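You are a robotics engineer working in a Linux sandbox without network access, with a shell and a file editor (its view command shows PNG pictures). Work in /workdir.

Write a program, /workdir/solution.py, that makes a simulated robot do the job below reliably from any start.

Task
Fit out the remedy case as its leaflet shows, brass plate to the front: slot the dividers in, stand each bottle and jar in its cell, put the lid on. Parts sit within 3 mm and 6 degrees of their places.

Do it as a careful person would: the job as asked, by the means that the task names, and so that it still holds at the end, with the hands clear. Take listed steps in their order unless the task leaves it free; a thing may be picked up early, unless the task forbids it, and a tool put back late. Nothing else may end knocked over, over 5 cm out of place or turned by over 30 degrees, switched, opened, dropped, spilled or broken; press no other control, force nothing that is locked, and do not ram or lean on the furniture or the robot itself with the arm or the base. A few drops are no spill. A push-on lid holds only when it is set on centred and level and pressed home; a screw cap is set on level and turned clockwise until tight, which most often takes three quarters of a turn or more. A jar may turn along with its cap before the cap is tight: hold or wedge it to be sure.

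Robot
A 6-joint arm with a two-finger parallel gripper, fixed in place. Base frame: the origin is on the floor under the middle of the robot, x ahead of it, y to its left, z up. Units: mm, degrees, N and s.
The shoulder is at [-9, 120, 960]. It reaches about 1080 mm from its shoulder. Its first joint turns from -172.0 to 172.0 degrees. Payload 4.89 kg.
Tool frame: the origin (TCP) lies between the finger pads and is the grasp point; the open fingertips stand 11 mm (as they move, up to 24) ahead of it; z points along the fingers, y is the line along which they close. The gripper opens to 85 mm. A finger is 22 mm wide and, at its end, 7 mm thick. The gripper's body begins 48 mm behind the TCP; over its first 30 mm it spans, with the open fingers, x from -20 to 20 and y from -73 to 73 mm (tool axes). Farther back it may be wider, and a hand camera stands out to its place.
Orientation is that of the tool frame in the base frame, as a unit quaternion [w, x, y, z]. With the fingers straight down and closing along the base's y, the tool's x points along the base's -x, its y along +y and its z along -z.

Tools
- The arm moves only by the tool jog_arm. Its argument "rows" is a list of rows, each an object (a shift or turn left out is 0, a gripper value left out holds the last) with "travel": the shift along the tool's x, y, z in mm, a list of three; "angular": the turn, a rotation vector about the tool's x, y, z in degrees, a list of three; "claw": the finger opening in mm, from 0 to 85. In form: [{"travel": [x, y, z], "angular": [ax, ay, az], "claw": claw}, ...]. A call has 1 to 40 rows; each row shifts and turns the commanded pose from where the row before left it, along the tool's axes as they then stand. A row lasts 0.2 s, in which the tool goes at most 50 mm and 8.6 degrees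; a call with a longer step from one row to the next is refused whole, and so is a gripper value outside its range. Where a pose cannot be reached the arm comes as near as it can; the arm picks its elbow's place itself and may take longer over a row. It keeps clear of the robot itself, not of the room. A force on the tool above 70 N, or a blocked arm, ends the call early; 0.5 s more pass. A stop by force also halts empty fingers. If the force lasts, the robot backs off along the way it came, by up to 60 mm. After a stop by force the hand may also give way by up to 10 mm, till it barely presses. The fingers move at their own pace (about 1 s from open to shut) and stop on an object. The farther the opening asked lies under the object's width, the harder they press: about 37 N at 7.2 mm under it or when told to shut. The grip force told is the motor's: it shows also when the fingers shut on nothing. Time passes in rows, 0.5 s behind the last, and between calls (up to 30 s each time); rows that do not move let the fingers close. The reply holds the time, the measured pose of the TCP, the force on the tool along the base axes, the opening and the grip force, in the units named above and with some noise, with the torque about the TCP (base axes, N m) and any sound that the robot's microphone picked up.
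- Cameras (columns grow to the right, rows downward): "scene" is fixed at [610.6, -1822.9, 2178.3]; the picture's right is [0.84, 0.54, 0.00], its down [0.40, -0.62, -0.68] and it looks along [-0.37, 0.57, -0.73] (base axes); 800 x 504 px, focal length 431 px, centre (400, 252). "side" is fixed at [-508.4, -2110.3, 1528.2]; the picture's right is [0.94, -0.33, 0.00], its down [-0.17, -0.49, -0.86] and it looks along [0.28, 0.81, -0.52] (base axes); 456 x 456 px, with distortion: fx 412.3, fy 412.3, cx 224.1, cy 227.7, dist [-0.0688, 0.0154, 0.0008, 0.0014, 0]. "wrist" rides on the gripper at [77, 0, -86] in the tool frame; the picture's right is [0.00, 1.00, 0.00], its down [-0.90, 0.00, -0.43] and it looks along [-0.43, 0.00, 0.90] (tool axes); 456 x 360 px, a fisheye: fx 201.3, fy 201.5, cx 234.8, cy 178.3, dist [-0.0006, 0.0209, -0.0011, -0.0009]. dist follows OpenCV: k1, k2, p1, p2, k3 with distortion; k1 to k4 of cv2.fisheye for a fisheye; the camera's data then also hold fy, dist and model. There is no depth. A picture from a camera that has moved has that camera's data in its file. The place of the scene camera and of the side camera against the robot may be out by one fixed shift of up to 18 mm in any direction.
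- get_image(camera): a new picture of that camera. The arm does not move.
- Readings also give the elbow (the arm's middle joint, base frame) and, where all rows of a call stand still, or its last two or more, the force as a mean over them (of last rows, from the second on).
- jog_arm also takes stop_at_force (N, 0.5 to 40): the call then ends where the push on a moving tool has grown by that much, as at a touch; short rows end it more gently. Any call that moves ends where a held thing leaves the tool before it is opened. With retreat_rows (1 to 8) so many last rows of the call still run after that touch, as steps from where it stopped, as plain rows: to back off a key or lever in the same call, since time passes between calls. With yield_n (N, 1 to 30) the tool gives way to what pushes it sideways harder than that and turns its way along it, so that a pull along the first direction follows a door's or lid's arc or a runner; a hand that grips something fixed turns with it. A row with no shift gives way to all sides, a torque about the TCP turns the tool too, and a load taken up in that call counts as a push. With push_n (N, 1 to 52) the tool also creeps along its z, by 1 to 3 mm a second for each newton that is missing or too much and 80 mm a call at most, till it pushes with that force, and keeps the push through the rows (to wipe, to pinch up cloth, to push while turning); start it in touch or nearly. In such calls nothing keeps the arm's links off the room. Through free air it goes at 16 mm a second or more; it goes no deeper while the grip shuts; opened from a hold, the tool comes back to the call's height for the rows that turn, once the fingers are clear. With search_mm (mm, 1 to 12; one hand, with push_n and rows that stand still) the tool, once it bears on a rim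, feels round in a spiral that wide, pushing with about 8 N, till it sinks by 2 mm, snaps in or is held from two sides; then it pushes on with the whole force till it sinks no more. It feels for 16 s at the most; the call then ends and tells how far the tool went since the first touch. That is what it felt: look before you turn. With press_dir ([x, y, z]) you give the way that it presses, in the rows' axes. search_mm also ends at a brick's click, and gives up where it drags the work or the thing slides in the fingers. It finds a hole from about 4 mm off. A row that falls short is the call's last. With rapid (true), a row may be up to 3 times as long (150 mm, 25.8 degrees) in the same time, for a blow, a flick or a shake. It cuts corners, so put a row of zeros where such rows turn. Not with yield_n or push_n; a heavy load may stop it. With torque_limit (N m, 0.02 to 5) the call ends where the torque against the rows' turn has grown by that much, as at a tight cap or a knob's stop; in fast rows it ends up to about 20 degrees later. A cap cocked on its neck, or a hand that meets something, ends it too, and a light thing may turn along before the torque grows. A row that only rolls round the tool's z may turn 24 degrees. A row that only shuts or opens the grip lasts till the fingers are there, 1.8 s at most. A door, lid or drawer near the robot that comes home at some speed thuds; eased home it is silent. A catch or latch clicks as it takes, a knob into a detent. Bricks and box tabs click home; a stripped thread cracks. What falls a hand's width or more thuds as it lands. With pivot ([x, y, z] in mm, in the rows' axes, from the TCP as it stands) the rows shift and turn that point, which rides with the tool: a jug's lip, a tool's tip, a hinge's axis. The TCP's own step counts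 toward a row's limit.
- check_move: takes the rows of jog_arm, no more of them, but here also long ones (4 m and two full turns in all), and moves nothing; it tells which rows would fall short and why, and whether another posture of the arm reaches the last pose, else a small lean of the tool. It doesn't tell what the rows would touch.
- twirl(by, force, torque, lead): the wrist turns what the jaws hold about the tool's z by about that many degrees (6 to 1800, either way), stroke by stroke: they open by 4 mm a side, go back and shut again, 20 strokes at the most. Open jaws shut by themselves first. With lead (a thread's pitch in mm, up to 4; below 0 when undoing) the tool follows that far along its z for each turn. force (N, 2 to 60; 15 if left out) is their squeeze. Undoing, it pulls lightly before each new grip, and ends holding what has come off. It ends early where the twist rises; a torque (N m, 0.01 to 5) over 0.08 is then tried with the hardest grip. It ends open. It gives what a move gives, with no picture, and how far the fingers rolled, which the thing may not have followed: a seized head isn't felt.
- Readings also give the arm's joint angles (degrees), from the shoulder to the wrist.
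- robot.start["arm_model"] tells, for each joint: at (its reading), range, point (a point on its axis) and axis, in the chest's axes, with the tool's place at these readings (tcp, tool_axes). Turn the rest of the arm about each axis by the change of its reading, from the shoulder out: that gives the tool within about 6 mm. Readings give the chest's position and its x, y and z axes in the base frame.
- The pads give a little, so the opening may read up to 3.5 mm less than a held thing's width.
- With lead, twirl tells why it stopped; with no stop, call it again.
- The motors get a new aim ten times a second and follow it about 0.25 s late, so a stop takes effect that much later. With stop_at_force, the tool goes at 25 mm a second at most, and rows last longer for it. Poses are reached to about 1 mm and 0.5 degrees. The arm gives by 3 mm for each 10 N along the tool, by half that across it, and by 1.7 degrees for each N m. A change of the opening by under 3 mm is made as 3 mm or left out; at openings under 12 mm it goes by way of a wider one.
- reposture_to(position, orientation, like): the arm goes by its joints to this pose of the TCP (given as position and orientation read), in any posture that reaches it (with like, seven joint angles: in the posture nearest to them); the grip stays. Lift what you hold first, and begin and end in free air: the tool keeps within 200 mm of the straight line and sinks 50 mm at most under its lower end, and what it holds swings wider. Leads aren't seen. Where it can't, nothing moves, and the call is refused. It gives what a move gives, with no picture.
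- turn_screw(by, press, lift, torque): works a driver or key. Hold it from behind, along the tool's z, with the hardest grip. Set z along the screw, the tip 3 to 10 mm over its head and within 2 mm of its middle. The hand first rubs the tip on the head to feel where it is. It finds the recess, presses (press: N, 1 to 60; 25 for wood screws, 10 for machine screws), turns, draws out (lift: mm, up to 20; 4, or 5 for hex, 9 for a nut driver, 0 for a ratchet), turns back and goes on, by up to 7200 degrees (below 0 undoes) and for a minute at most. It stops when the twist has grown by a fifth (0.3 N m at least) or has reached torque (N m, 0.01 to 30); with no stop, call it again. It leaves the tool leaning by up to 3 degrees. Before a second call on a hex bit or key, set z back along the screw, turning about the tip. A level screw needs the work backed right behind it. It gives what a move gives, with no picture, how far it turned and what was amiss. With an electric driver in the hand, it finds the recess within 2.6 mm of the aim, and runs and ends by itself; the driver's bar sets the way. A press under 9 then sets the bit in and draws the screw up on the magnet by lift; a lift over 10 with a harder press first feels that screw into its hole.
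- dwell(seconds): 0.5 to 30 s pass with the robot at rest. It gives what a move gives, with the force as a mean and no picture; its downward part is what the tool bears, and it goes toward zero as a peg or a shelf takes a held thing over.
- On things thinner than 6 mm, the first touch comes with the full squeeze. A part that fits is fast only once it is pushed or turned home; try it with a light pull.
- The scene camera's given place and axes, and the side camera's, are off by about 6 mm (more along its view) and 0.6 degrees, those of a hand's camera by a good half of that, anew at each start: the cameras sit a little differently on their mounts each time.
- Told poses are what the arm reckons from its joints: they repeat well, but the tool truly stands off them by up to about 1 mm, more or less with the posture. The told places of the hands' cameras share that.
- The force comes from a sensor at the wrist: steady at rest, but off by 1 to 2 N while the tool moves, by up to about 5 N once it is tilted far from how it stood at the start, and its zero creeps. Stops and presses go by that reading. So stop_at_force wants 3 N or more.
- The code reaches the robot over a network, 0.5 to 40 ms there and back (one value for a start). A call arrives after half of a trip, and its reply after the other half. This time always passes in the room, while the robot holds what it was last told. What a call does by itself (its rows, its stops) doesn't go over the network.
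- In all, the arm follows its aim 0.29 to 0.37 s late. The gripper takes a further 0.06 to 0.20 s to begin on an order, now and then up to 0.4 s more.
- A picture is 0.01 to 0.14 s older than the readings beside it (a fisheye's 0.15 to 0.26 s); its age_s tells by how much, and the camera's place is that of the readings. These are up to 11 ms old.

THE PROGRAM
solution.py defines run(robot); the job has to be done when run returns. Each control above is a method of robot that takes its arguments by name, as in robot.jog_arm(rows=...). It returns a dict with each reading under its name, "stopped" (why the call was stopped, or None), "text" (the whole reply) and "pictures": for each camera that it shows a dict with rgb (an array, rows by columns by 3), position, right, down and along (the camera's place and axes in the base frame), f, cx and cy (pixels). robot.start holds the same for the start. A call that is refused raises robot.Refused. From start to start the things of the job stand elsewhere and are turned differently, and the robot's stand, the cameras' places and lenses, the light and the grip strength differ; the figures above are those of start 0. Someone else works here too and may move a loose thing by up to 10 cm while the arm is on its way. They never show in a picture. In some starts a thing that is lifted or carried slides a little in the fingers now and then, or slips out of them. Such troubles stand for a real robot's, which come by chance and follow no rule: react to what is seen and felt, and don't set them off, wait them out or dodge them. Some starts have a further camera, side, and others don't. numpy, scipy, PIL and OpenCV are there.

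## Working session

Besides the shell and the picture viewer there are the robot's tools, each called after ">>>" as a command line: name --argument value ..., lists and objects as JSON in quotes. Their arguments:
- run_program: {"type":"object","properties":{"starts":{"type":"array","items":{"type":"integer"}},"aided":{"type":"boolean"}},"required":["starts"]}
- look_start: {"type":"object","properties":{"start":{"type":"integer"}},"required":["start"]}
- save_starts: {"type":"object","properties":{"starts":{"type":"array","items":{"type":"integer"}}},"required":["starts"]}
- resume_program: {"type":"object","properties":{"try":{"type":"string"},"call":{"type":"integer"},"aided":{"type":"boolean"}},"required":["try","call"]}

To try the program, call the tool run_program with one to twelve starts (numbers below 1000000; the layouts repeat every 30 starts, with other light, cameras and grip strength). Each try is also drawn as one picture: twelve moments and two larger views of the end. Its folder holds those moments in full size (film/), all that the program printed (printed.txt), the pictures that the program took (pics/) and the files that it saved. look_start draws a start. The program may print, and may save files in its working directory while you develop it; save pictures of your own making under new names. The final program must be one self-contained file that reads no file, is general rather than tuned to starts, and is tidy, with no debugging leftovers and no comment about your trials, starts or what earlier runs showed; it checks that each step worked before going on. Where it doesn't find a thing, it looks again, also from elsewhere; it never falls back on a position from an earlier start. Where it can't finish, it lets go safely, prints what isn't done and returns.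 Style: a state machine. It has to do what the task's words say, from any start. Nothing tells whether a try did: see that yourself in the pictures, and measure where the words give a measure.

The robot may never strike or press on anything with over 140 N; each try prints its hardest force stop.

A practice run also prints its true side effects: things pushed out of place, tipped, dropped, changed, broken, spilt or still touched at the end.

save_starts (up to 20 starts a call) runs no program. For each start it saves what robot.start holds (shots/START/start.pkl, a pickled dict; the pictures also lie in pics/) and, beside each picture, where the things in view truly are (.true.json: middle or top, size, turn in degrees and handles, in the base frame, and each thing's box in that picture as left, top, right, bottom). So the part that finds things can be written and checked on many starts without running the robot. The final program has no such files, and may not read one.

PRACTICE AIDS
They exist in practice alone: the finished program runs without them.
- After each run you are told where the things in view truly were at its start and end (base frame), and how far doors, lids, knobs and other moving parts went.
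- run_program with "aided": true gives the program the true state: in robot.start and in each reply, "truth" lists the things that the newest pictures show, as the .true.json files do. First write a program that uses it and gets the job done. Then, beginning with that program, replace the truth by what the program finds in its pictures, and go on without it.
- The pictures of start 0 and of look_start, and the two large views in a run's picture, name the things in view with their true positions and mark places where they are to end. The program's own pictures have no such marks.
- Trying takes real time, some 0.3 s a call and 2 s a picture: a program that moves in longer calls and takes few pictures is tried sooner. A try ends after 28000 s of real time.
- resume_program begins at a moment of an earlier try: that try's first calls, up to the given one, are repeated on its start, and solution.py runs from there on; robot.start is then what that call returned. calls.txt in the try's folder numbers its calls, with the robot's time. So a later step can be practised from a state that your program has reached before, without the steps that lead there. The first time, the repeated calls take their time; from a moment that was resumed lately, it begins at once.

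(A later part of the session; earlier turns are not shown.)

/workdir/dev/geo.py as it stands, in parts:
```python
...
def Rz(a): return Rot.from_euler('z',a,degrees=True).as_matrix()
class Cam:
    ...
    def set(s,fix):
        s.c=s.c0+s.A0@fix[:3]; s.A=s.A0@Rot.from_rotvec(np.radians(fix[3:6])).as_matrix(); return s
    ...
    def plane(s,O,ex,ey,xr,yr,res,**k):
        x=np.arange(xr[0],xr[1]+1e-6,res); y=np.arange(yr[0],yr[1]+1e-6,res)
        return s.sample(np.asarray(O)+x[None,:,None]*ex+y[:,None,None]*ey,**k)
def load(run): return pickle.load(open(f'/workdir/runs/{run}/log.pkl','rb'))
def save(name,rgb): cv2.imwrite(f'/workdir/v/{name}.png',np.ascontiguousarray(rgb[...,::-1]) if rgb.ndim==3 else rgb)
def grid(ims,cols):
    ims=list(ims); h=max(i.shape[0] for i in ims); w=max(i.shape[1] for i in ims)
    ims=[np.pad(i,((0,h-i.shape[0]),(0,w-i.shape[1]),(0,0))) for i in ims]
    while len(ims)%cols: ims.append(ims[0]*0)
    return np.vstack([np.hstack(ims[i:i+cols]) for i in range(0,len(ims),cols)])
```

```bash
cd /workdir/dev; cat > q2.py <<'E'
from geo import *
import glob,json
def things(t): return t['things'] if isinstance(t,dict) else t
for s in range(20):
    T={}
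    for f in glob.glob(f'../shots/{s}/pics/*.true.json'):
        for t in things(json.load(open(f))): T[(t['name'],tuple(t['centre']))]=t
    T=list(T.values())
    ld=[t for t in T if t['name']=='long divider'][0]; yaw=ld['yaw']+90; O=np.r_[ld['centre'][:2],752.]-Rz(yaw)@[126,250,0]
    sh=sorted([tuple((Rz(-yaw)@(t['centre']-O)).round()[:2].astype(int).tolist()) for t in T if 'short' in t['name']],key=lambda a:a[1])
    lid=[t for t in T if 'lid' in t['name']][0]
    st=pickle.load(open(f'../shots/{s}/start.pkl','rb'))
    print(s,O[:2].round(),yaw,sh,'lid',(Rz(-yaw)@(lid['centre']-O)).round()[:2],lid['yaw']+90-yaw,'start',st['position'],st['orientation'],st['chest position'],list(st['pictures']))
print(st['arm_model'])
E
python q2.py
```

```text
0 [749. 227.] 4.0 [(34, 189), (33, 228), (33, 269), (33, 309)] lid [  93. -256.] 0.0 start [395.7, 347.5, 1058.4] [0.0, 0.0, 1.0, 0.0] [-0.1, -0.2, 960.0] ['scene', 'wrist', 'side']
1 [694.  40.] -4.0 [(33, 189), (33, 229), (32, 269), (33, 309)] lid [  91. -256.] 0.0 start [435.4, -354.1, 1093.8] [0.0, -0.001, 1.0, -0.001] [0.1, -0.2, 960.0] ['scene', 'wrist', 'side']
2 [671.   1.] -8.0 [(34, 189), (33, 229), (33, 269), (33, 309)] lid [  91. -256.] 0.0 start [519.4, -145.4, 1062.1] [0.0, 0.0, 1.0, 0.0] [0.3, -0.2, 960.2] ['scene', 'wrist', 'side']
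3 [698.  71.] 4.0 [(34, 189), (33, 229), (33, 270), (33, 310)] lid [  89. -256.] 0.0 start [538.3, -105.8, 1027.5] [0.0, -0.001, 1.0, 0.0] [-0.0, -0.1, 959.8] ['scene', 'wrist', 'side']
4 [846. -75.] -14.0 [(34, 190), (33, 230), (33, 270), (34, 310)] lid [  88. -255.] 0.0 start [585.1, -122.9, 1111.3] [0.001, -0.001, 1.0, -0.001] [-0.0, -0.0, 960.2] ['scene', 'wrist', 'side']
5 [745. -43.] -6.0 [(32, 191), (32, 231), (33, 271), (33, 311)] lid [  83. -254.] 0.0 start [526.9, -243.7, 1059.4] [-0.001, -0.001, 1.0, -0.001] [0.0, -0.0, 960.1] ['scene', 'wrist', 'side']
6 [789. -71.] -10.0 [(33, 190), (33, 231), (33, 270), (33, 311)] lid [  87. -254.] 0.0 start [434.1, -329.8, 1008.4] [0.0, 0.0, 1.0, 0.0] [0.1, -0.0, 959.9] ['scene', 'wrist', 'side']
7 [714. 150.] 8.0 [(34, 189), (33, 229), (33, 269), (32, 309)] lid [  91. -256.] 0.0 start [608.5, 68.6, 1108.1] [0.0, 0.001, 1.0, 0.0] [-0.0, 0.0, 960.0] ['scene', 'wrist', 'side']
8 [639. 183.] 9.0 [(34, 190), (34, 229), (33, 269), (33, 309)] lid [  93. -255.] 0.0 start [607.3, -168.9, 1077.0] [0.0, 0.0, 1.0, 0.0] [0.1, 0.0, 959.9] ['scene', 'wrist', 'side']
9 [ 831. -145.] -15.0 [(33, 190), (33, 230), (32, 310)] lid [  90. -254.] 0.0 start [396.0, -257.2, 1089.2] [0.0, 0.0, 1.0, 0.0] [0.0, 0.0, 960.0] ['scene', 'wrist', 'side']
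10 [598. 316.] 14.0 [(33, 190), (33, 229), (33, 269), (33, 309)] lid [  90. -255.] 0.0 start [448.8, -98.7, 1046.1] [0.0, 0.0, 1.0, -0.001] [-0.2, -0.1, 960.0] ['scene', 'wrist', 'side']
11 [646. 247.] 12.0 [(33, 189), (33, 229), (33, 269), (32, 310)] lid [  90. -256.] 0.0 start [335.1, 464.4, 1048.1] [-0.001, 0.0, 1.0, 0.0] [0.0, -0.0, 960.0] ['scene', 'wrist', 'side']
12 [695.  21.] -1.0 [(33, 190), (33, 230), (33, 270), (33, 310)] lid [  89. -255.] 0.0 start [537.6, 58.2, 1110.0] [0.001, 0.0, 1.0, 0.001] [0.2, -0.1, 960.2] ['scene', 'wrist', 'side']
13 [827. 145.] 4.0 [(34, 189), (33, 229), (33, 270), (33, 310)] lid [  92. -256.] 0.0 start [542.0, 101.4, 1083.3] [0.0, -0.001, 1.0, 0.0] [0.2, 0.1, 960.0] ['scene', 'wrist', 'side']
14 [663.  10.] -7.0 [(33, 189), (33, 229), (33, 270), (33, 309)] lid [  88. -255.] 0.0 start [529.0, 184.3, 1023.6] [0.0, 0.0, 1.0, 0.0] [-0.0, 0.2, 960.1] ['scene', 'wrist', 'side']
15 [681. 354.] 13.0 [(32, 191), (33, 230), (33, 270), (33, 310)] lid [  84. -255.] 0.0 start [591.3, 9.0, 1008.1] [-0.001, 0.001, 1.0, 0.0] [0.1, -0.1, 959.9] ['scene', 'wrist', 'side']
16 [809. 160.] 6.0 [(34, 188), (33, 229), (33, 269), (33, 309)] lid [  92. -255.] 0.0 start [539.8, 244.9, 1092.9] [0.002, -0.001, 1.0, 0.0] [0.1, 0.1, 959.9] ['scene', 'wrist', 'side']
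17 [637. 255.] 7.0 [(33, 190), (33, 230), (33, 270), (33, 310)] lid [  87. -255.] 0.0 start [184.1, 391.6, 1012.3] [0.0, 0.0, 1.0, 0.0] [0.1, 0.0, 960.0] ['scene', 'wrist', 'side']
18 [700. 307.] 13.0 [(33, 190), (33, 230), (33, 270), (33, 309)] lid [  90. -255.] 0.0 start [362.7, 361.7, 1106.7] [0.0, 0.0, 1.0, 0.0] [0.1, -0.0, 960.2] ['scene', 'wrist', 'side']
19 [690. -15.] -6.0 [(33, 191), (33, 230), (33, 270), (33, 311)] lid [  98. -267.] 14.0 start [417.3, 273.3, 1049.5] [0.001, 0.0, 1.0, 0.001] [0.0, 0.0, 960.0] ['scene', 'wrist', 'side']
{'at': [20.07, -7.06, 0.0, 110.4, 103.44, 89.95, 20.08], 'range': [[-170.0, 170.0], [-95.0, 112.0], [0.0, 0.0], [2.0, 164.0], [-66.0, 273.0], [-170.0, 170.0], [-175.0, 175.0]], 'point': [[60.0, 0.0, 0.0], [12.6, 129.6, 0.0], [12.6, 129.6, 0.0], [8.5, -11.3, 421.8], [366.8, 119.5, 331.3], [323.2, 238.8, 331.3], [417.3, 273.3, 231.5]], 'axis': [[0.0, 0.0, 1.0], [-0.3431, 0.9393, 0.0], [0.0, 0.0, 0.0], [-0.3431, 0.9393, 0.0], [0.3431, -0.9393, 0.0], [-0.9393, -0.3431, -0.0016], [0.0013, 0.0013, -1.0]], 'slides': [False, False, False, False, False, False, False], 'tcp': [417.5, 273.4, 89.4], 'tool_axes': [[-1.0, 0.0002, -0.0013], [0.0002, 1.0, 0.0013], [0.0013, 0.0013, -1.0]]}
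```

```bash
cd /workdir/dev; cat > q3.py <<'E'
from geo import *
import sys
ims=[]
for s,k in ((0,0),(1,4),(3,9),(5,14),(6,2),(7,12),(8,6),(11,13)):
    L=load(f'010_start{s}')
    e=[e for e in L if e['tag']=='case'][k]
    O,yaw=e['note']; c=Cam(e['pic'],e['fix'])
    ims.append(c.plane(O+[0,0,57],Rz(yaw)@[0,1,0],Rz(yaw)@[1,0,0],(-120,120),(-60,60),0.3))
save('a',grid(ims,2))
E
python q3.py
```

```text
(no output)
```

View /workdir/v/a.png

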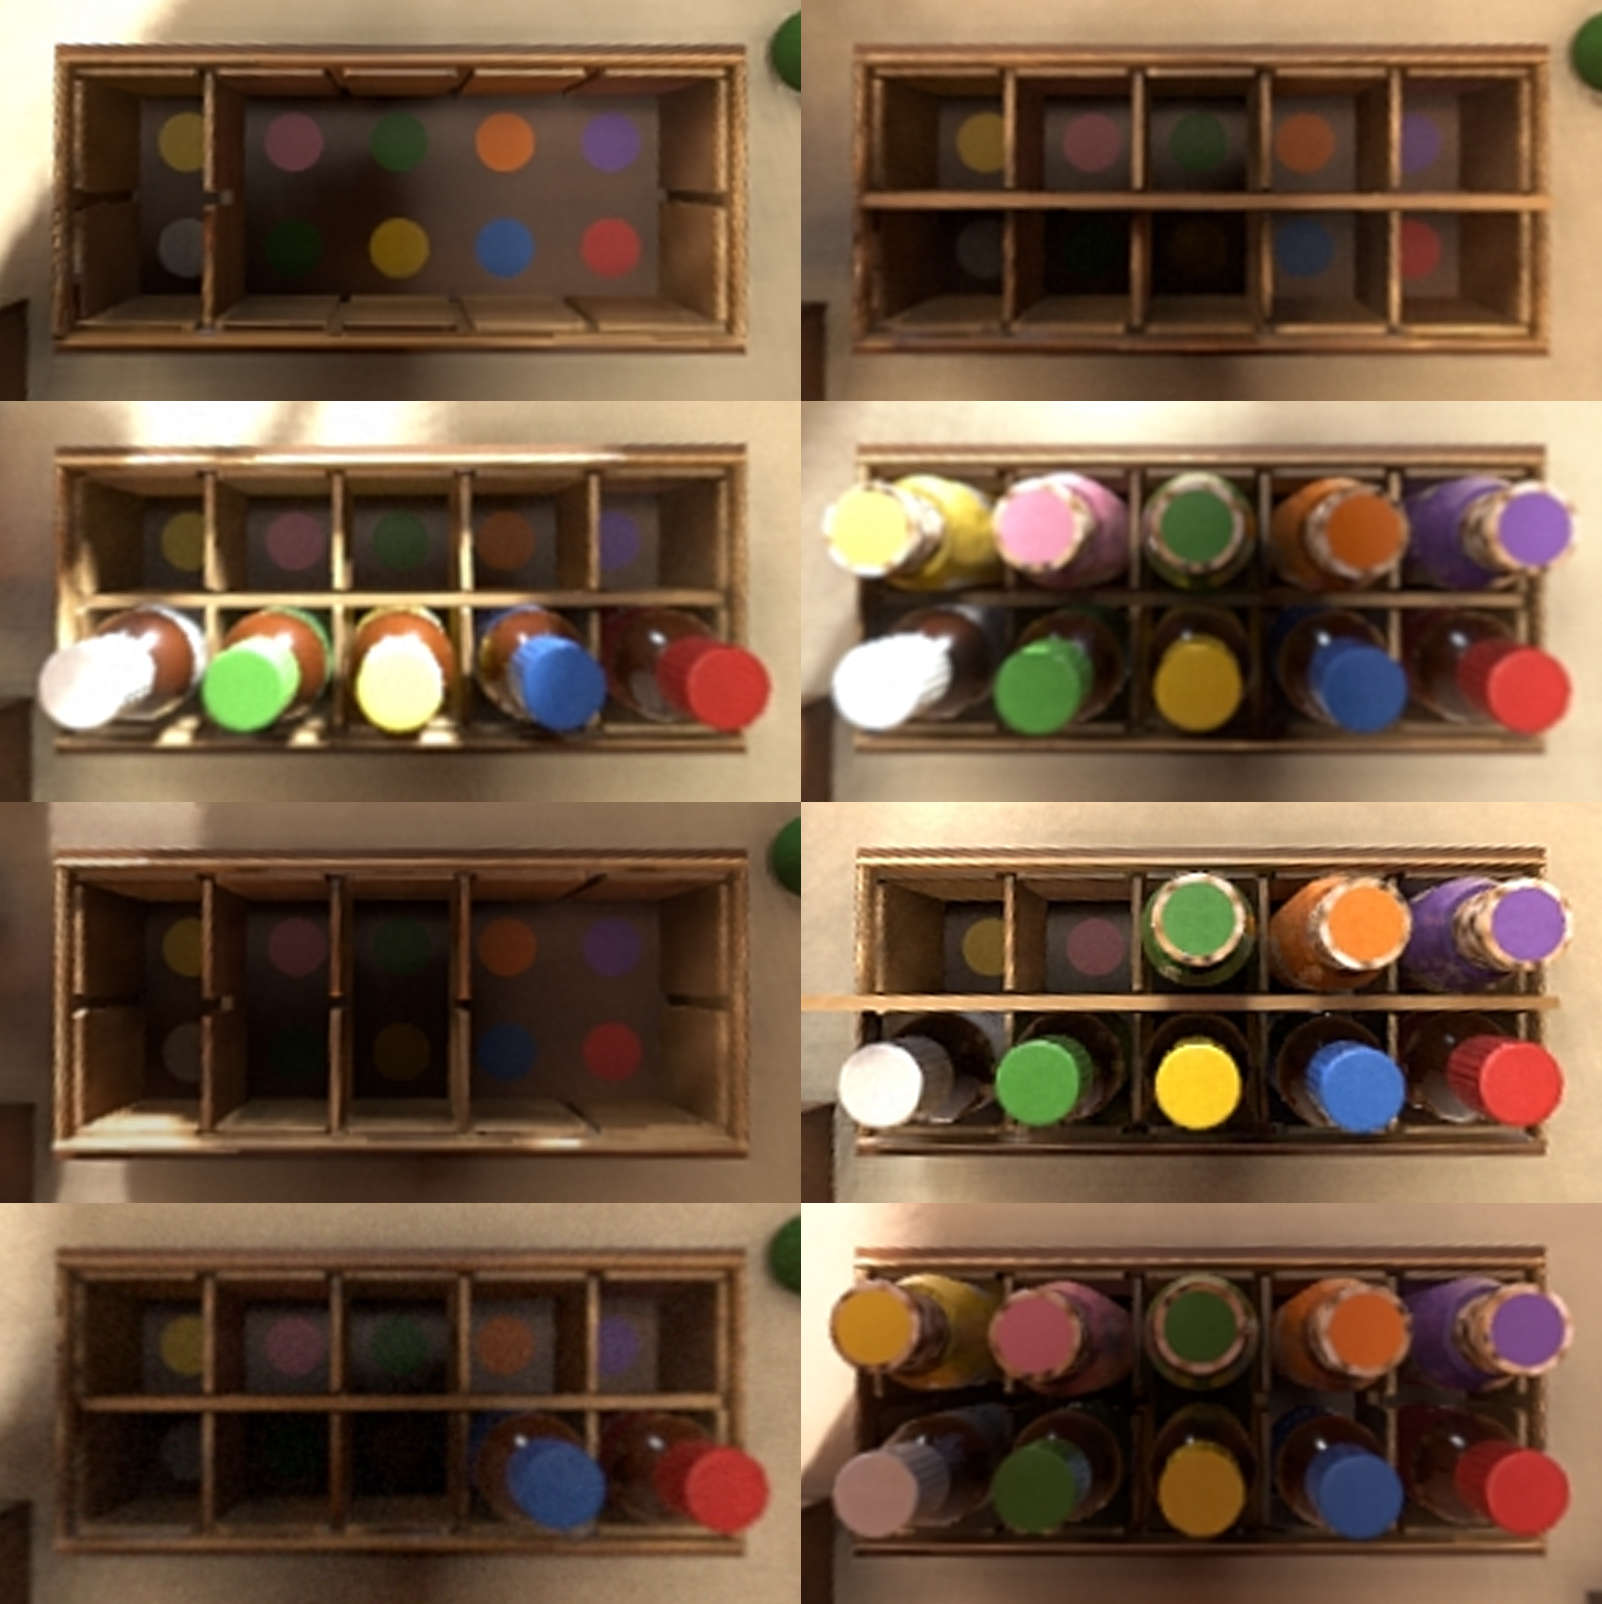

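```bash
cd /workdir/dev; cat > q4.py <<'E'
from geo import *
import sys
ims=[]
for s in (0,1,3,5,6,7,8,11):
    L=load(f'010_start{s}')
    for e in ([e for e in L if e['tag']=='survey'][0],[e for e in L if e['tag']=='look short'][1],[e for e in L if e['tag']=='look long'][0]):
        O,yaw=e['note']; c=Cam(e['pic'],e['fix'])
        ims.append(c.plane(O+[0,0,43],Rz(yaw)@[0,1,0],Rz(yaw)@[1,0,0],(130,370),(-25,150),0.8))
save('a',grid(ims,6))
E
python q4.py
```

```text
(no output)
```

View /workdir/v/a.png

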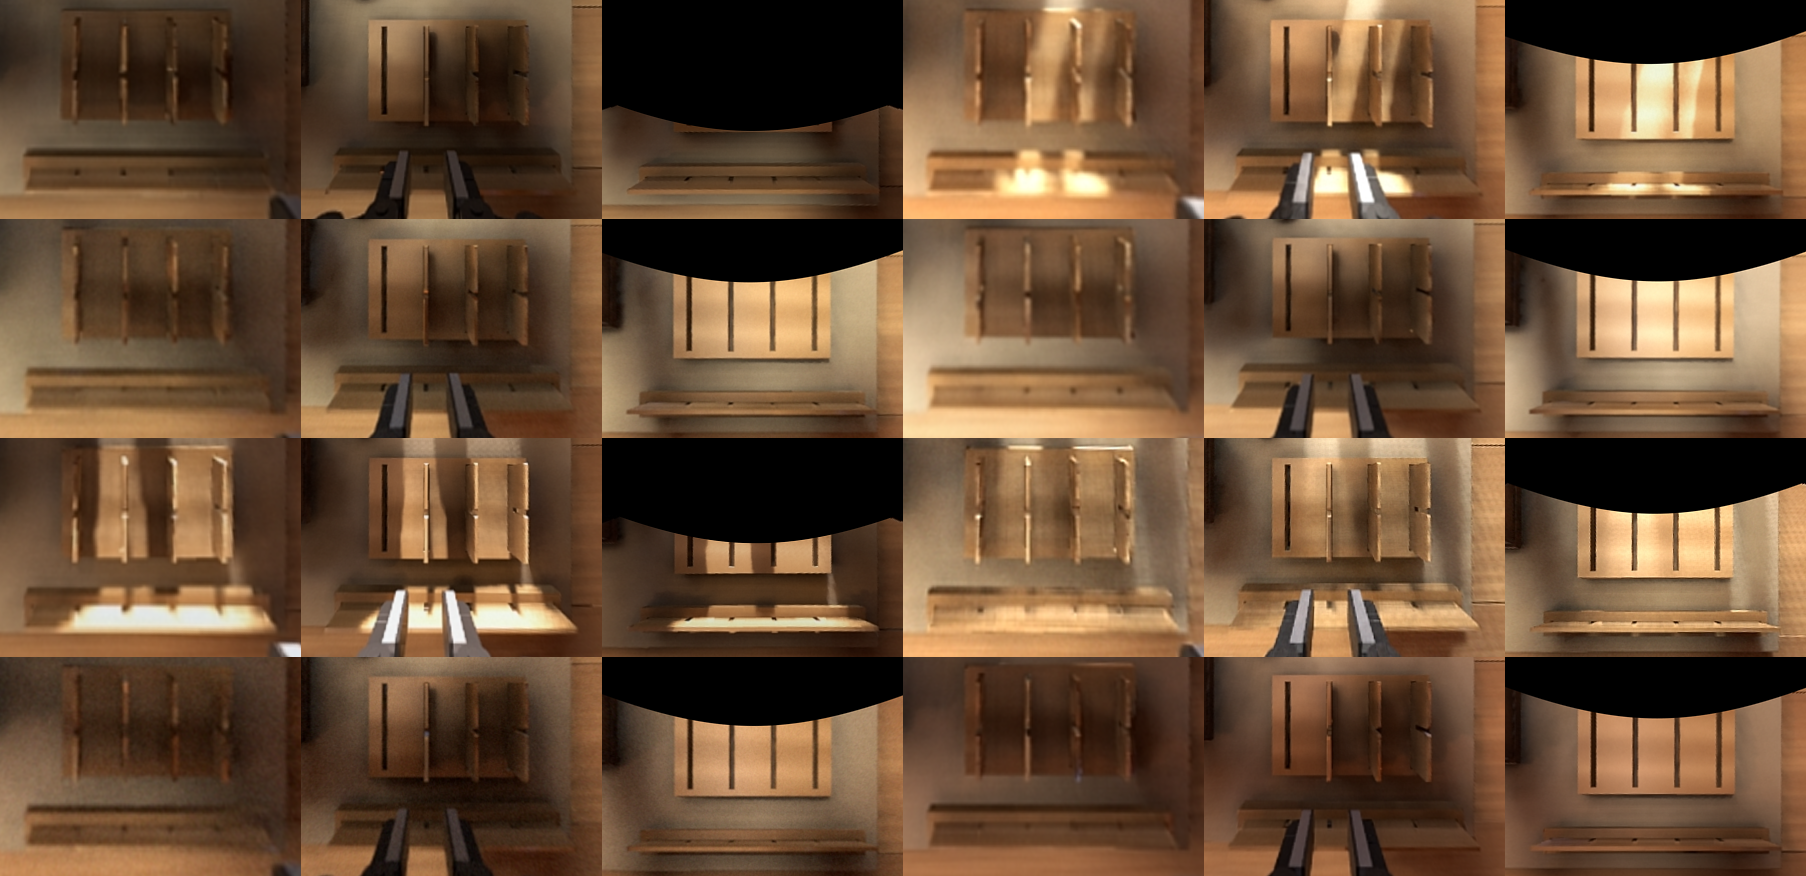

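```bash
cd /workdir/dev; cat > q5.py <<'E'
from geo import *
import sys
ims=[]
for s in (0,1,5,6,8,11):
    L=load(f'010_start{s}')
    for tag in ('over short','lifted short','hand short','over long','lifted long','hand long'):
        E=[e for e in L if e['tag']==tag]
        if not E: ims.append(np.zeros((10,10,3),np.uint8)); continue
        e=E[0]; y0=115 if 'short' in tag else (25 if s not in (0,) else 0)
        ims.append(cv2.resize(e['pic']['rgb'][y0:y0+100,210:260],None,fx=3.2,fy=3.2,interpolation=cv2.INTER_CUBIC))
save('a',grid(ims,12))
E
python q5.py
```

```text
(no output)
```

View /workdir/v/a.png

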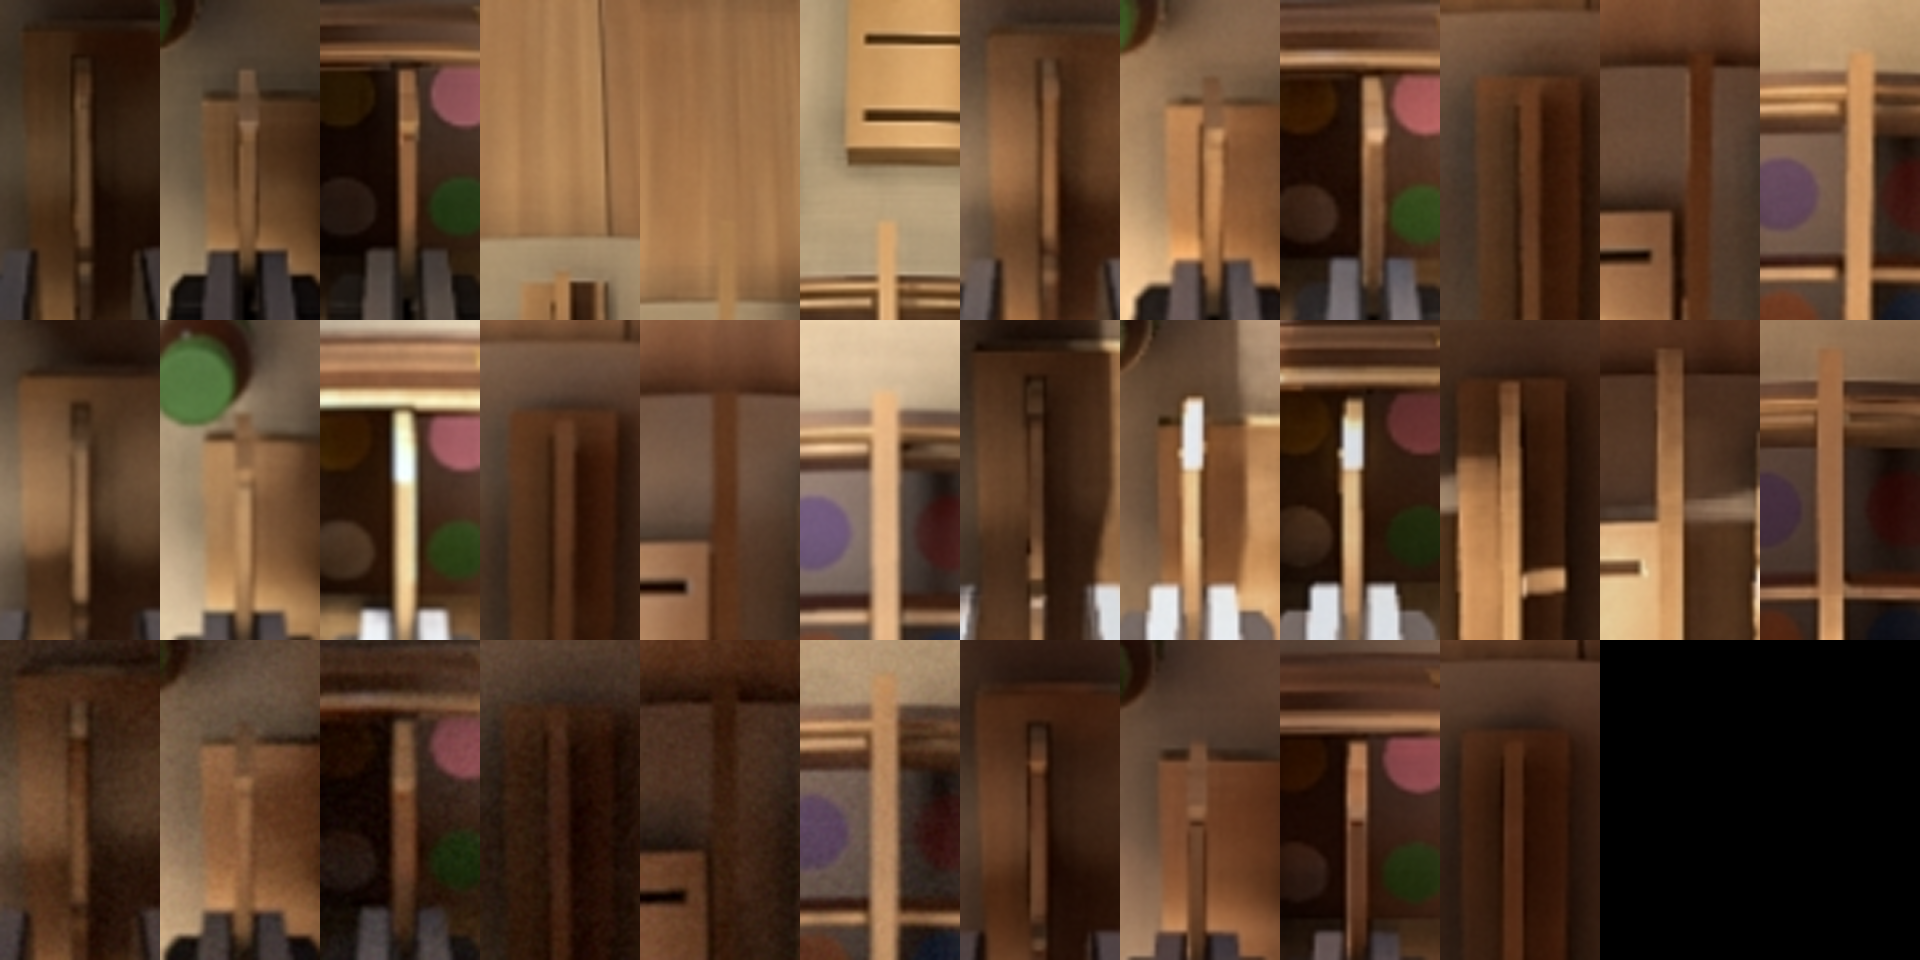

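```bash
mkdir -p /workdir/src; cd /workdir/src; cat > a_head.py <<'E'
"""Fit out the remedy case: short dividers, long divider, bottles, jars, lid.

Everything is found with the wrist camera, by matching known outlines to the edges in its pictures.
Poses are 4 x 4 matrices in the base frame; units are mm, degrees and N. A thing's own frame has its
origin in the middle of its underside, z up. The case's x points from its brass plate to its back.
"""
from dataclasses import dataclass

import cv2
import numpy as np
from numpy.linalg import inv, norm
from scipy import ndimage
from scipy.optimize import least_squares, linear_sum_assignment
from scipy.spatial.transform import Rotation

E
cat > b_geom.py <<'E'

# ---------------------------------------------------------------------------------------------- poses

X, Y, Z = np.eye(3)


def frame(at=(0, 0, 0), yaw=0.0, pitch=0.0, roll=0.0):
    pose = np.eye(4)
    pose[:3, :3] = Rotation.from_euler('ZYX', [yaw, pitch, roll], degrees=True).as_matrix()
    pose[:3, 3] = at
    return pose


def nudge(step):
    """The pose for a shift and a rotation vector, given as six numbers."""
    pose = frame(step[:3])
    pose[:3, :3] = Rotation.from_rotvec(step[3:6], degrees=True).as_matrix()
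    return pose


def difference(start, end):
    """Shift and rotation vector that lead from one pose to another, in the first one's axes."""
    step = inv(start) @ end
    return np.r_[step[:3, 3], Rotation.from_matrix(step[:3, :3]).as_rotvec(degrees=True)]


def carry(pose, points):
    return np.asarray(points, float) @ pose[:3, :3].T + pose[:3, 3]


def origin(pose):
    return pose[:3, 3]


def heading(pose):
    return np.degrees(np.arctan2(-pose[0, 1], pose[1, 1]))


def raised(pose, by):
    return frame(by * Z) @ pose


def gap(one, other):
    """Level distance between two poses."""
    return norm(origin(one)[:2] - origin(other)[:2])


def hand(at, yaw=0.0, tilt=0.0, roll=0.0):
    """Tool pose with the fingers down. A positive tilt lowers the camera's side."""
    return frame(at, yaw, -tilt, roll) @ np.diag([-1.0, 1.0, -1.0, 1.0])

E
cat > c_vision.py <<'E'

# --------------------------------------------------------------------------------------------- vision

FINGER_CORNER = (11.0, 0.0, 26.0)           # in the tool frame; the hand hides what lies below it in a picture
BRIGHTER = np.array([1.0, 1.0, 1.0]) / 3    # how the log colour changes from a dark box to its surroundings
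BLUER = np.array([-1.0, 0.0, 1.0])          # the same from pale wood to the mat
FAINT_EDGE = 0.03                           # change of log colour per pixel that counts half


class View:
    """One picture of the wrist camera, a fisheye."""

    def __init__(self, picture, tool, correction):
        self.rgb = picture['rgb'].astype(np.float32)
        self.log = np.log(self.rgb + 16)
        self.tool = tool
        self.focal = np.array([picture['f'], picture['fy']])
        self.centre = np.array([picture['cx'], picture['cy']])
        self.distortion = np.r_[picture['dist'][3::-1], 1.0]
        self.told = frame(picture['position'])
        axes = np.transpose([picture['right'], picture['down'], picture['along']])
        self.told[:3, :3] = Rotation.from_matrix(axes).as_matrix()
        self.pose = self.told @ nudge(correction)
        self.finger_row = self.project(carry(tool, FINGER_CORNER))[1]

    def project(self, points):
        local = (points - origin(self.pose)) @ self.pose[:3, :3]
        radius = np.hypot(local[..., 0], local[..., 1]) + 1e-9
        angle = np.arctan2(radius, local[..., 2])
        scale = angle * np.polyval(self.distortion, angle ** 2) / radius
        return local[..., :2] * scale[..., None] * self.focal + self.centre

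    def shows(self, pixels, past_fingers=False):
        height, width = self.rgb.shape[:2]
        column, row = pixels[..., 0], pixels[..., 1]
        inside = (column > 3) & (column < width - 4) & (row > 3) & (row < (height if past_fingers else self.finger_row))
        return inside & (norm((pixels - self.centre) / self.focal, axis=-1) < 1.08)

    def sample(self, pixels, image=None):
        """Log colours, or those of the given image, at a grid or a list of pixels."""
        grid = pixels.reshape(len(pixels), -1, 2).astype(np.float32)
        values = cv2.remap(self.log if image is None else image, grid, None, cv2.INTER_CUBIC,
                           borderMode=cv2.BORDER_REPLICATE)
        return values.reshape(*pixels.shape[:-1], 3)


@dataclass
class Edges:
    """Points on the edges of a thing, each with the edge's direction and the way out of the thing."""
    points: np.ndarray
    along: np.ndarray
    outward: np.ndarray

    def __add__(self, other):
        return Edges(np.vstack([self.points, other.points]), np.vstack([self.along, other.along]),
                     np.vstack([self.outward, other.outward]))

    def __getitem__(self, which):
        return Edges(self.points[which], self.along[which], self.outward[which])


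def joined(edges):
    return sum(edges[1:], edges[0])


def line(start, end, outward, count):
    start, end = np.array(start, float), np.array(end, float)
    points = start + ((np.arange(count) + 0.5) / count)[:, None] * (end - start)
    return Edges(points, np.tile((end - start) / norm(end - start), (count, 1)), np.tile(outward, (count, 1)))


def circle(centre, radius, count):
    angle = np.arange(count) * 2 * np.pi / count
    outward = np.c_[np.cos(angle), np.sin(angle), 0 * angle]
    return Edges(centre + radius * outward, np.cross(Z, outward), outward)


def side(half, height, outward):
    """The edge on one side of a level rectangle."""
    along = np.cross(Z, outward)
    middle = outward * np.r_[half, 0] + height * Z
    reach = along * np.r_[half, 0]
    return line(middle - reach, middle + reach, outward, 14)


def rectangle(half, height):
    return joined([side(half, height, outward) for outward in (X, Y, -X, -Y)])


def box_outline(levels):
    """Outline of stacked rectangles (half size, height), as a function of the place it is seen from."""
    def outline(eye):
        sides = []
        for outward in (X, Y, -X, -Y):
            slopes = [(abs(outward[:2]) @ half - outward @ eye) / (eye[2] - height) for half, height in levels]
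            sides.append(side(*levels[np.argmax(slopes)], outward))
        return joined(sides)
    return outline


def edge_strength(slope, contrast):
    """Strength of a change of log colour: of any kind, or of the kind that contrast names."""
    return norm(slope, axis=-1) / np.sqrt(3) if contrast is None else np.maximum(slope @ contrast, 0)


def scan(views, edges, contrast, around, half, yaws=(0,), cell=2.0, count=1):
    """Try the level edges of a thing at every place in a window round a pose, in each of the yaws.

    Gives the best poses, each with its score between 0 and 1.
    """
    reach = np.ceil(norm(edges.points[:, :2], axis=1).max() / cell).astype(int) + 1
    inner = np.ceil(np.array(half) / cell).astype(int)
    grid = cell * np.stack(np.meshgrid(*[np.arange(-n, n + 1) for n in inner + reach], [0], indexing='ij'), -1)[:, :, 0]
    slopes, maps = {}, {}
    for height in set(edges.points[:, 2]):
        slopes[height] = []
        for view in views:
            pixels = view.project(carry(around, grid + height * Z))
            flat = cv2.GaussianBlur(view.sample(pixels), (0, 0), 0.8)
            slopes[height].append((np.gradient(flat, axis=0), np.gradient(flat, axis=1), view.shows(pixels)))

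    def edge_map(height, direction):
        if (height, direction) not in maps:
            cos, sin = np.cos(direction * np.pi / 12), np.sin(direction * np.pi / 12)
            total, seen = 0, 0
            for down, right, shown in slopes[height]:
                across = edge_strength(cos * down + sin * right, contrast)
                strength = np.maximum(across - edge_strength(cos * right - sin * down, None), 0)
                total, seen = total + shown * strength / (strength + 2 * FAINT_EDGE), seen + shown
            maps[height, direction] = (total / np.maximum(seen, min(len(views), 2))).astype(np.float32)
        return maps[height, direction]

    scores = np.zeros((len(yaws), *(2 * inner + 1)), np.float32)
    for score, yaw in zip(scores, yaws):
        turn = frame(yaw=yaw)
        cells = np.rint(carry(turn, edges.points)[:, :2] / cell).astype(int) + reach
        outward = carry(turn, edges.outward)
        directions = np.rint(np.arctan2(outward[:, 1], outward[:, 0]) * 12 / np.pi).astype(int) % 24
        for (i, j), height, direction in zip(cells, edges.points[:, 2], directions):
            score += edge_map(height, direction)[i:i + score.shape[0], j:j + score.shape[1]]
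    best, best_yaw = scores.max(0) / len(edges.points), scores.argmax(0)
    peaks = np.argwhere(best == ndimage.maximum_filter(best, int(20 / cell) | 1))
    peaks = sorted(peaks, key=lambda peak: -best[tuple(peak)])[:count]
    return [(around @ frame(np.r_[(peak - inner) * cell, 0], yaws[best_yaw[tuple(peak)]]), best[tuple(peak)])
            for peak in peaks]


class Crossings:
    """The edges that a picture shows near a thing's outline, looked for across that outline."""
    STEP = 0.25

    def __init__(self, view, pose, outline, contrast, reach, past_fingers=False):
        edges = outline(carry(inv(pose), origin(view.pose)))
        self.expected = len(edges.points)
        edges = edges[view.shows(view.project(carry(pose, edges.points)), past_fingers)]
        self.view, self.points = view, edges.points
        self.pixels = view.project(carry(pose, edges.points))
        along = view.project(carry(pose, edges.points + 0.1 * edges.along)) - self.pixels
        along /= norm(along, axis=1, keepdims=True)
        outward = view.project(carry(pose, edges.points + 0.1 * edges.outward)) - self.pixels
        self.normal = along[:, ::-1] * [1, -1]
        self.normal *= np.where(np.sum(self.normal * outward, 1, keepdims=True) < 0, -1, 1)
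        self.offsets = np.arange(-reach, reach + self.STEP / 2, self.STEP)
        self.peaks = np.zeros((len(self.points), len(self.offsets)))
        if len(self.points):
            lines = self.pixels[:, None] + self.offsets[:, None] * self.normal[:, None]
            colours = np.mean([view.sample(lines + k * along[:, None]) for k in (-1.5, -0.5, 0.5, 1.5)], axis=0)
            slope = ndimage.gaussian_filter1d(colours, 0.6 / self.STEP, axis=1, order=1, mode='nearest') / self.STEP
            strength = edge_strength(slope, contrast)
            is_peak = strength == ndimage.maximum_filter1d(strength, 9, axis=1)
            self.peaks = is_peak * strength ** 2 / (strength ** 2 + FAINT_EDGE ** 2)

    def offset_at(self, pose):
        """How far, in pixels, each point moves across its edge when the thing has this pose."""
        return np.sum((self.view.project(carry(pose, self.points)) - self.pixels) * self.normal, axis=1)

    def support(self, width):
        """Peaks widened to bells, so that a point near an edge scores too."""
        bell = -0.5 * (np.arange(-3 * width, 3 * width + 1e-6, self.STEP) / width) ** 2
        return np.exp(ndimage.grey_dilation(np.log(self.peaks + 1e-6), structure=bell[None], mode='nearest'))

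    def nearest(self):
        """Offset and weight of the best edge close to each point."""
        weights = self.peaks * np.exp(-0.5 * self.offsets ** 2)
        return self.offsets[weights.argmax(1)], weights.max(1)


def fit(views, poses, outline, contrast, spread, pivot=(0, 0, 0), past_fingers=False):
    """Shift and turn a thing till its outline lies on the edges in the pictures.

    poses is its pose, or one pose for each view where it rides with the hand; spread is how far
    it may be off along and about each of its axes. Gives the correction, to be applied on the
    right of the pose, and the share of the outline that was found.
    """
    poses = np.broadcast_to(poses, (len(views), 4, 4))
    spread = np.array(spread, float)
    random = np.random.default_rng(0)

    def correction(step):
        return frame(pivot) @ nudge(step * spread) @ frame(-np.array(pivot))

    step, share = np.zeros(6), 0.0
    for reach, width, scatter in ((24, 1.5, 0.6), (6, 0.75, 0.12), (4, 0.5, 0.03)):
        found = [Crossings(view, pose @ correction(step), outline, contrast, reach, past_fingers)
                 for view, pose in zip(views, poses)]
        if sum(len(each.points) for each in found) < 0.3 * found[0].expected:
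            return correction(step), 0.0
        slopes = np.stack([np.concatenate([each.offset_at(pose @ correction(step + 0.01 * axis)) / 0.01
                                           for each, pose in zip(found, poses)]) for axis in np.eye(6)])
        support = np.vstack([each.support(width) for each in found])
        rows = np.arange(len(support))
        mean, cloud = np.zeros(6), scatter * np.eye(6)
        for size in (4000, 800, 400, 400, 400, 400):
            tries = mean + random.standard_normal((size, 6)) @ cloud
            columns = np.clip(np.rint((tries @ slopes + reach) / Crossings.STEP), 0, support.shape[1] - 1).astype(int)
            scores = support[rows, columns].mean(1) - 0.01 * np.sum((step + tries) ** 2, axis=1)
            best = tries[np.argsort(-scores)[:24]]
            mean, share = best[:6].mean(0), scores.max()
            cloud = np.linalg.cholesky(np.cov(best.T) + 1e-8 * np.eye(6)).T
        step = step + mean
    return correction(step), share

E
cat > lib.py <<'E'
import pickle,glob,time,os
for f in sorted(glob.glob('/workdir/src/[a-d]_*.py')): exec(compile(open(f).read(),f,'exec'))
np.set_printoptions(precision=2,suppress=True,linewidth=200)
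STARTS=(0,1,3,5,6,7,8,9,10,11,13)
def load(run): return pickle.load(open(f'/workdir/runs/{run}/log.pkl','rb'))
def things(t): return t['things'] if isinstance(t,dict) else t
def V(e,fix=None):
    T=np.eye(4); T[:3,:3]=e['R']; T[:3,3]=e['p']
    return View(e['pic'],T,e['fix'] if fix is None else fix)
def casepose(e): return frame(e['note'][0],e['note'][1])
def save(name,rgb): cv2.imwrite(f'/workdir/v/{name}.png',np.ascontiguousarray(np.clip(rgb,0,255).astype(np.uint8)[...,::-1]))
def grid(ims,cols):
    ims=list(ims); h=max(i.shape[0] for i in ims); w=max(i.shape[1] for i in ims)
    ims=[np.pad(i,((0,h-i.shape[0]),(0,w-i.shape[1]),(0,0))) for i in ims]
    while len(ims)%cols: ims.append(ims[0]*0)
    return np.vstack([np.hstack(ims[i:i+cols]) for i in range(0,len(ims),cols)])
def draw(v,pose,outline,k=3,box=None,text=None):
    e=outline(carry(inv(pose),origin(v.pose))) if callable(outline) else outline
    uv=v.project(carry(pose,e.points))
    im=cv2.resize(v.rgb,None,fx=k,fy=k,interpolation=cv2.INTER_CUBIC)
    for p in uv: cv2.circle(im,tuple(np.rint((p+.5)*k-.5).astype(int).tolist()),1,(0,255,255),-1)
    if box:
        c=(uv.min(0)+uv.max(0))/2; x0,y0=np.maximum(0,(c-np.array(box)/2)*k).astype(int); im=im[y0:y0+int(box[1]*k),x0:x0+int(box[0]*k)].copy()
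    im=np.clip(im,0,255).astype(np.uint8)
    if text: cv2.putText(im,text,(3,14),0,0.45,(255,255,0),1)
    return im
E
cat > t_case.py <<'E'
from lib import *
CASE=box_outline([((49,109),0),((49,109),48),((44.3,104.3),57)])
rng=np.random.default_rng(1)
for s in STARTS:
    L=load(f'010_start{s}'); out=[]; t=time.time()
    for e in L:
        if e['tag']!='case': continue
        P=casepose(e); G=P@nudge(rng.uniform(-1,1,6)*[5,5,0,0,0,2])
        c,q=fit([V(e)],G,CASE,BRIGHTER,[6,6,0,0,0,3])
        out.append(np.r_[difference(P,G@c)[[0,1,5]],q])
    out=np.array(out); print(s,'first',out[:4].mean(0),'last',out[-4:].mean(0),'sd',out.std(0),'minq %.2f'%out[:,3].min(),'%.2fs'%((time.time()-t)/len(out)))
E
python t_case.py
```

```text
0 first [ 0.1   0.23 -0.01  0.78] last [ 1.39 -0.76  0.1   0.45] sd [1.31 0.9  0.09 0.17] minq 0.04 0.04s
1 first [-0.13 -0.55  0.02  0.68] last [ 4.51 -0.25  0.89  0.48] sd [4.2  1.77 0.84 0.14] minq 0.06 0.03s
3 first [ 0.06 -0.27  0.04  0.6 ] last [-3.39  2.17  0.07  0.39] sd [3.35 1.69 0.09 0.1 ] minq 0.19 0.03s
5 first [ 0.31 -2.04  0.07  0.65] last [-3.17  4.43  0.02  0.47] sd [3.4  3.27 0.08 0.11] minq 0.19 0.04s
6 first [ 0.1  -0.83  0.05  0.66] last [-2.41  3.9  -0.53  0.48] sd [2.59 2.66 0.53 0.16] minq 0.02 0.04s
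7 first [ 0.07 -0.25 -0.04  0.58] last [-4.02  4.49  0.09  0.45] sd [3.89 3.02 0.23 0.09] minq 0.18 0.04s
8 first [ 0.15 -3.48  0.02  0.69] last [-3.72  0.65 -0.    0.48] sd [3.75 4.22 0.08 0.1 ] minq 0.29 0.03s
9 first [ 0.25 -2.07  0.08  0.54] last [1.61 0.83 0.86 0.39] sd [1.26 2.08 0.81 0.11] minq 0.09 0.03s
10 first [ 0.06  0.08 -0.02  0.75] last [-4.03 -1.09  0.1   0.5 ] sd [3.89 1.56 0.12 0.14] minq 0.18 0.03s
11 first [ 0.08  0.17 -0.05  0.74] last [-3.3  -1.79  0.15  0.49] sd [3.48 1.55 0.11 0.13] minq 0.22 0.03s
13 first [ 0.12 -2.55  0.03  0.67] last [1.05 1.54 0.22 0.44] sd [0.8  2.96 0.15 0.14] minq 0.08 0.03s
```

```bash
cd /workdir/src; cat > t_prof.py <<'E'
from lib import *
CASE=box_outline([((49,109),0),((49,109),48),((44.3,104.3),57)])
im=np.full((900,1600,3),255,np.uint8)
for n,s in enumerate((0,1,3,5,6,7,8,11)):
    L=load(f'010_start{s}'); e=[e for e in L if e['tag']=='case'][2]; P=casepose(e); v=V(e)
    c=Crossings(v,P,CASE,BRIGHTER,12)
    for k in range(4):
        sl=slice(14*k+1,14*k+13)
        lines=c.pixels[sl,None]+c.offsets[:,None]*c.normal[sl,None]
        p=v.sample(lines).mean(0); p=p-p[-10].mean()
        pts=np.c_[400*k+200+c.offsets*16,40+100*n-p.mean(1)*80].astype(np.int32); cv2.polylines(im,[pts],False,(0,0,0))
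        pts=np.c_[400*k+200+c.offsets*16,40+100*n+(p[:,0]-p[:,2]-.4)*120].astype(np.int32); cv2.polylines(im,[pts],False,(255,0,0))
        cv2.line(im,(400*k+200,0),(400*k+200,900),(0,0,255))
save('a',im)
E
python t_prof.py
```

```text
(no output)
```

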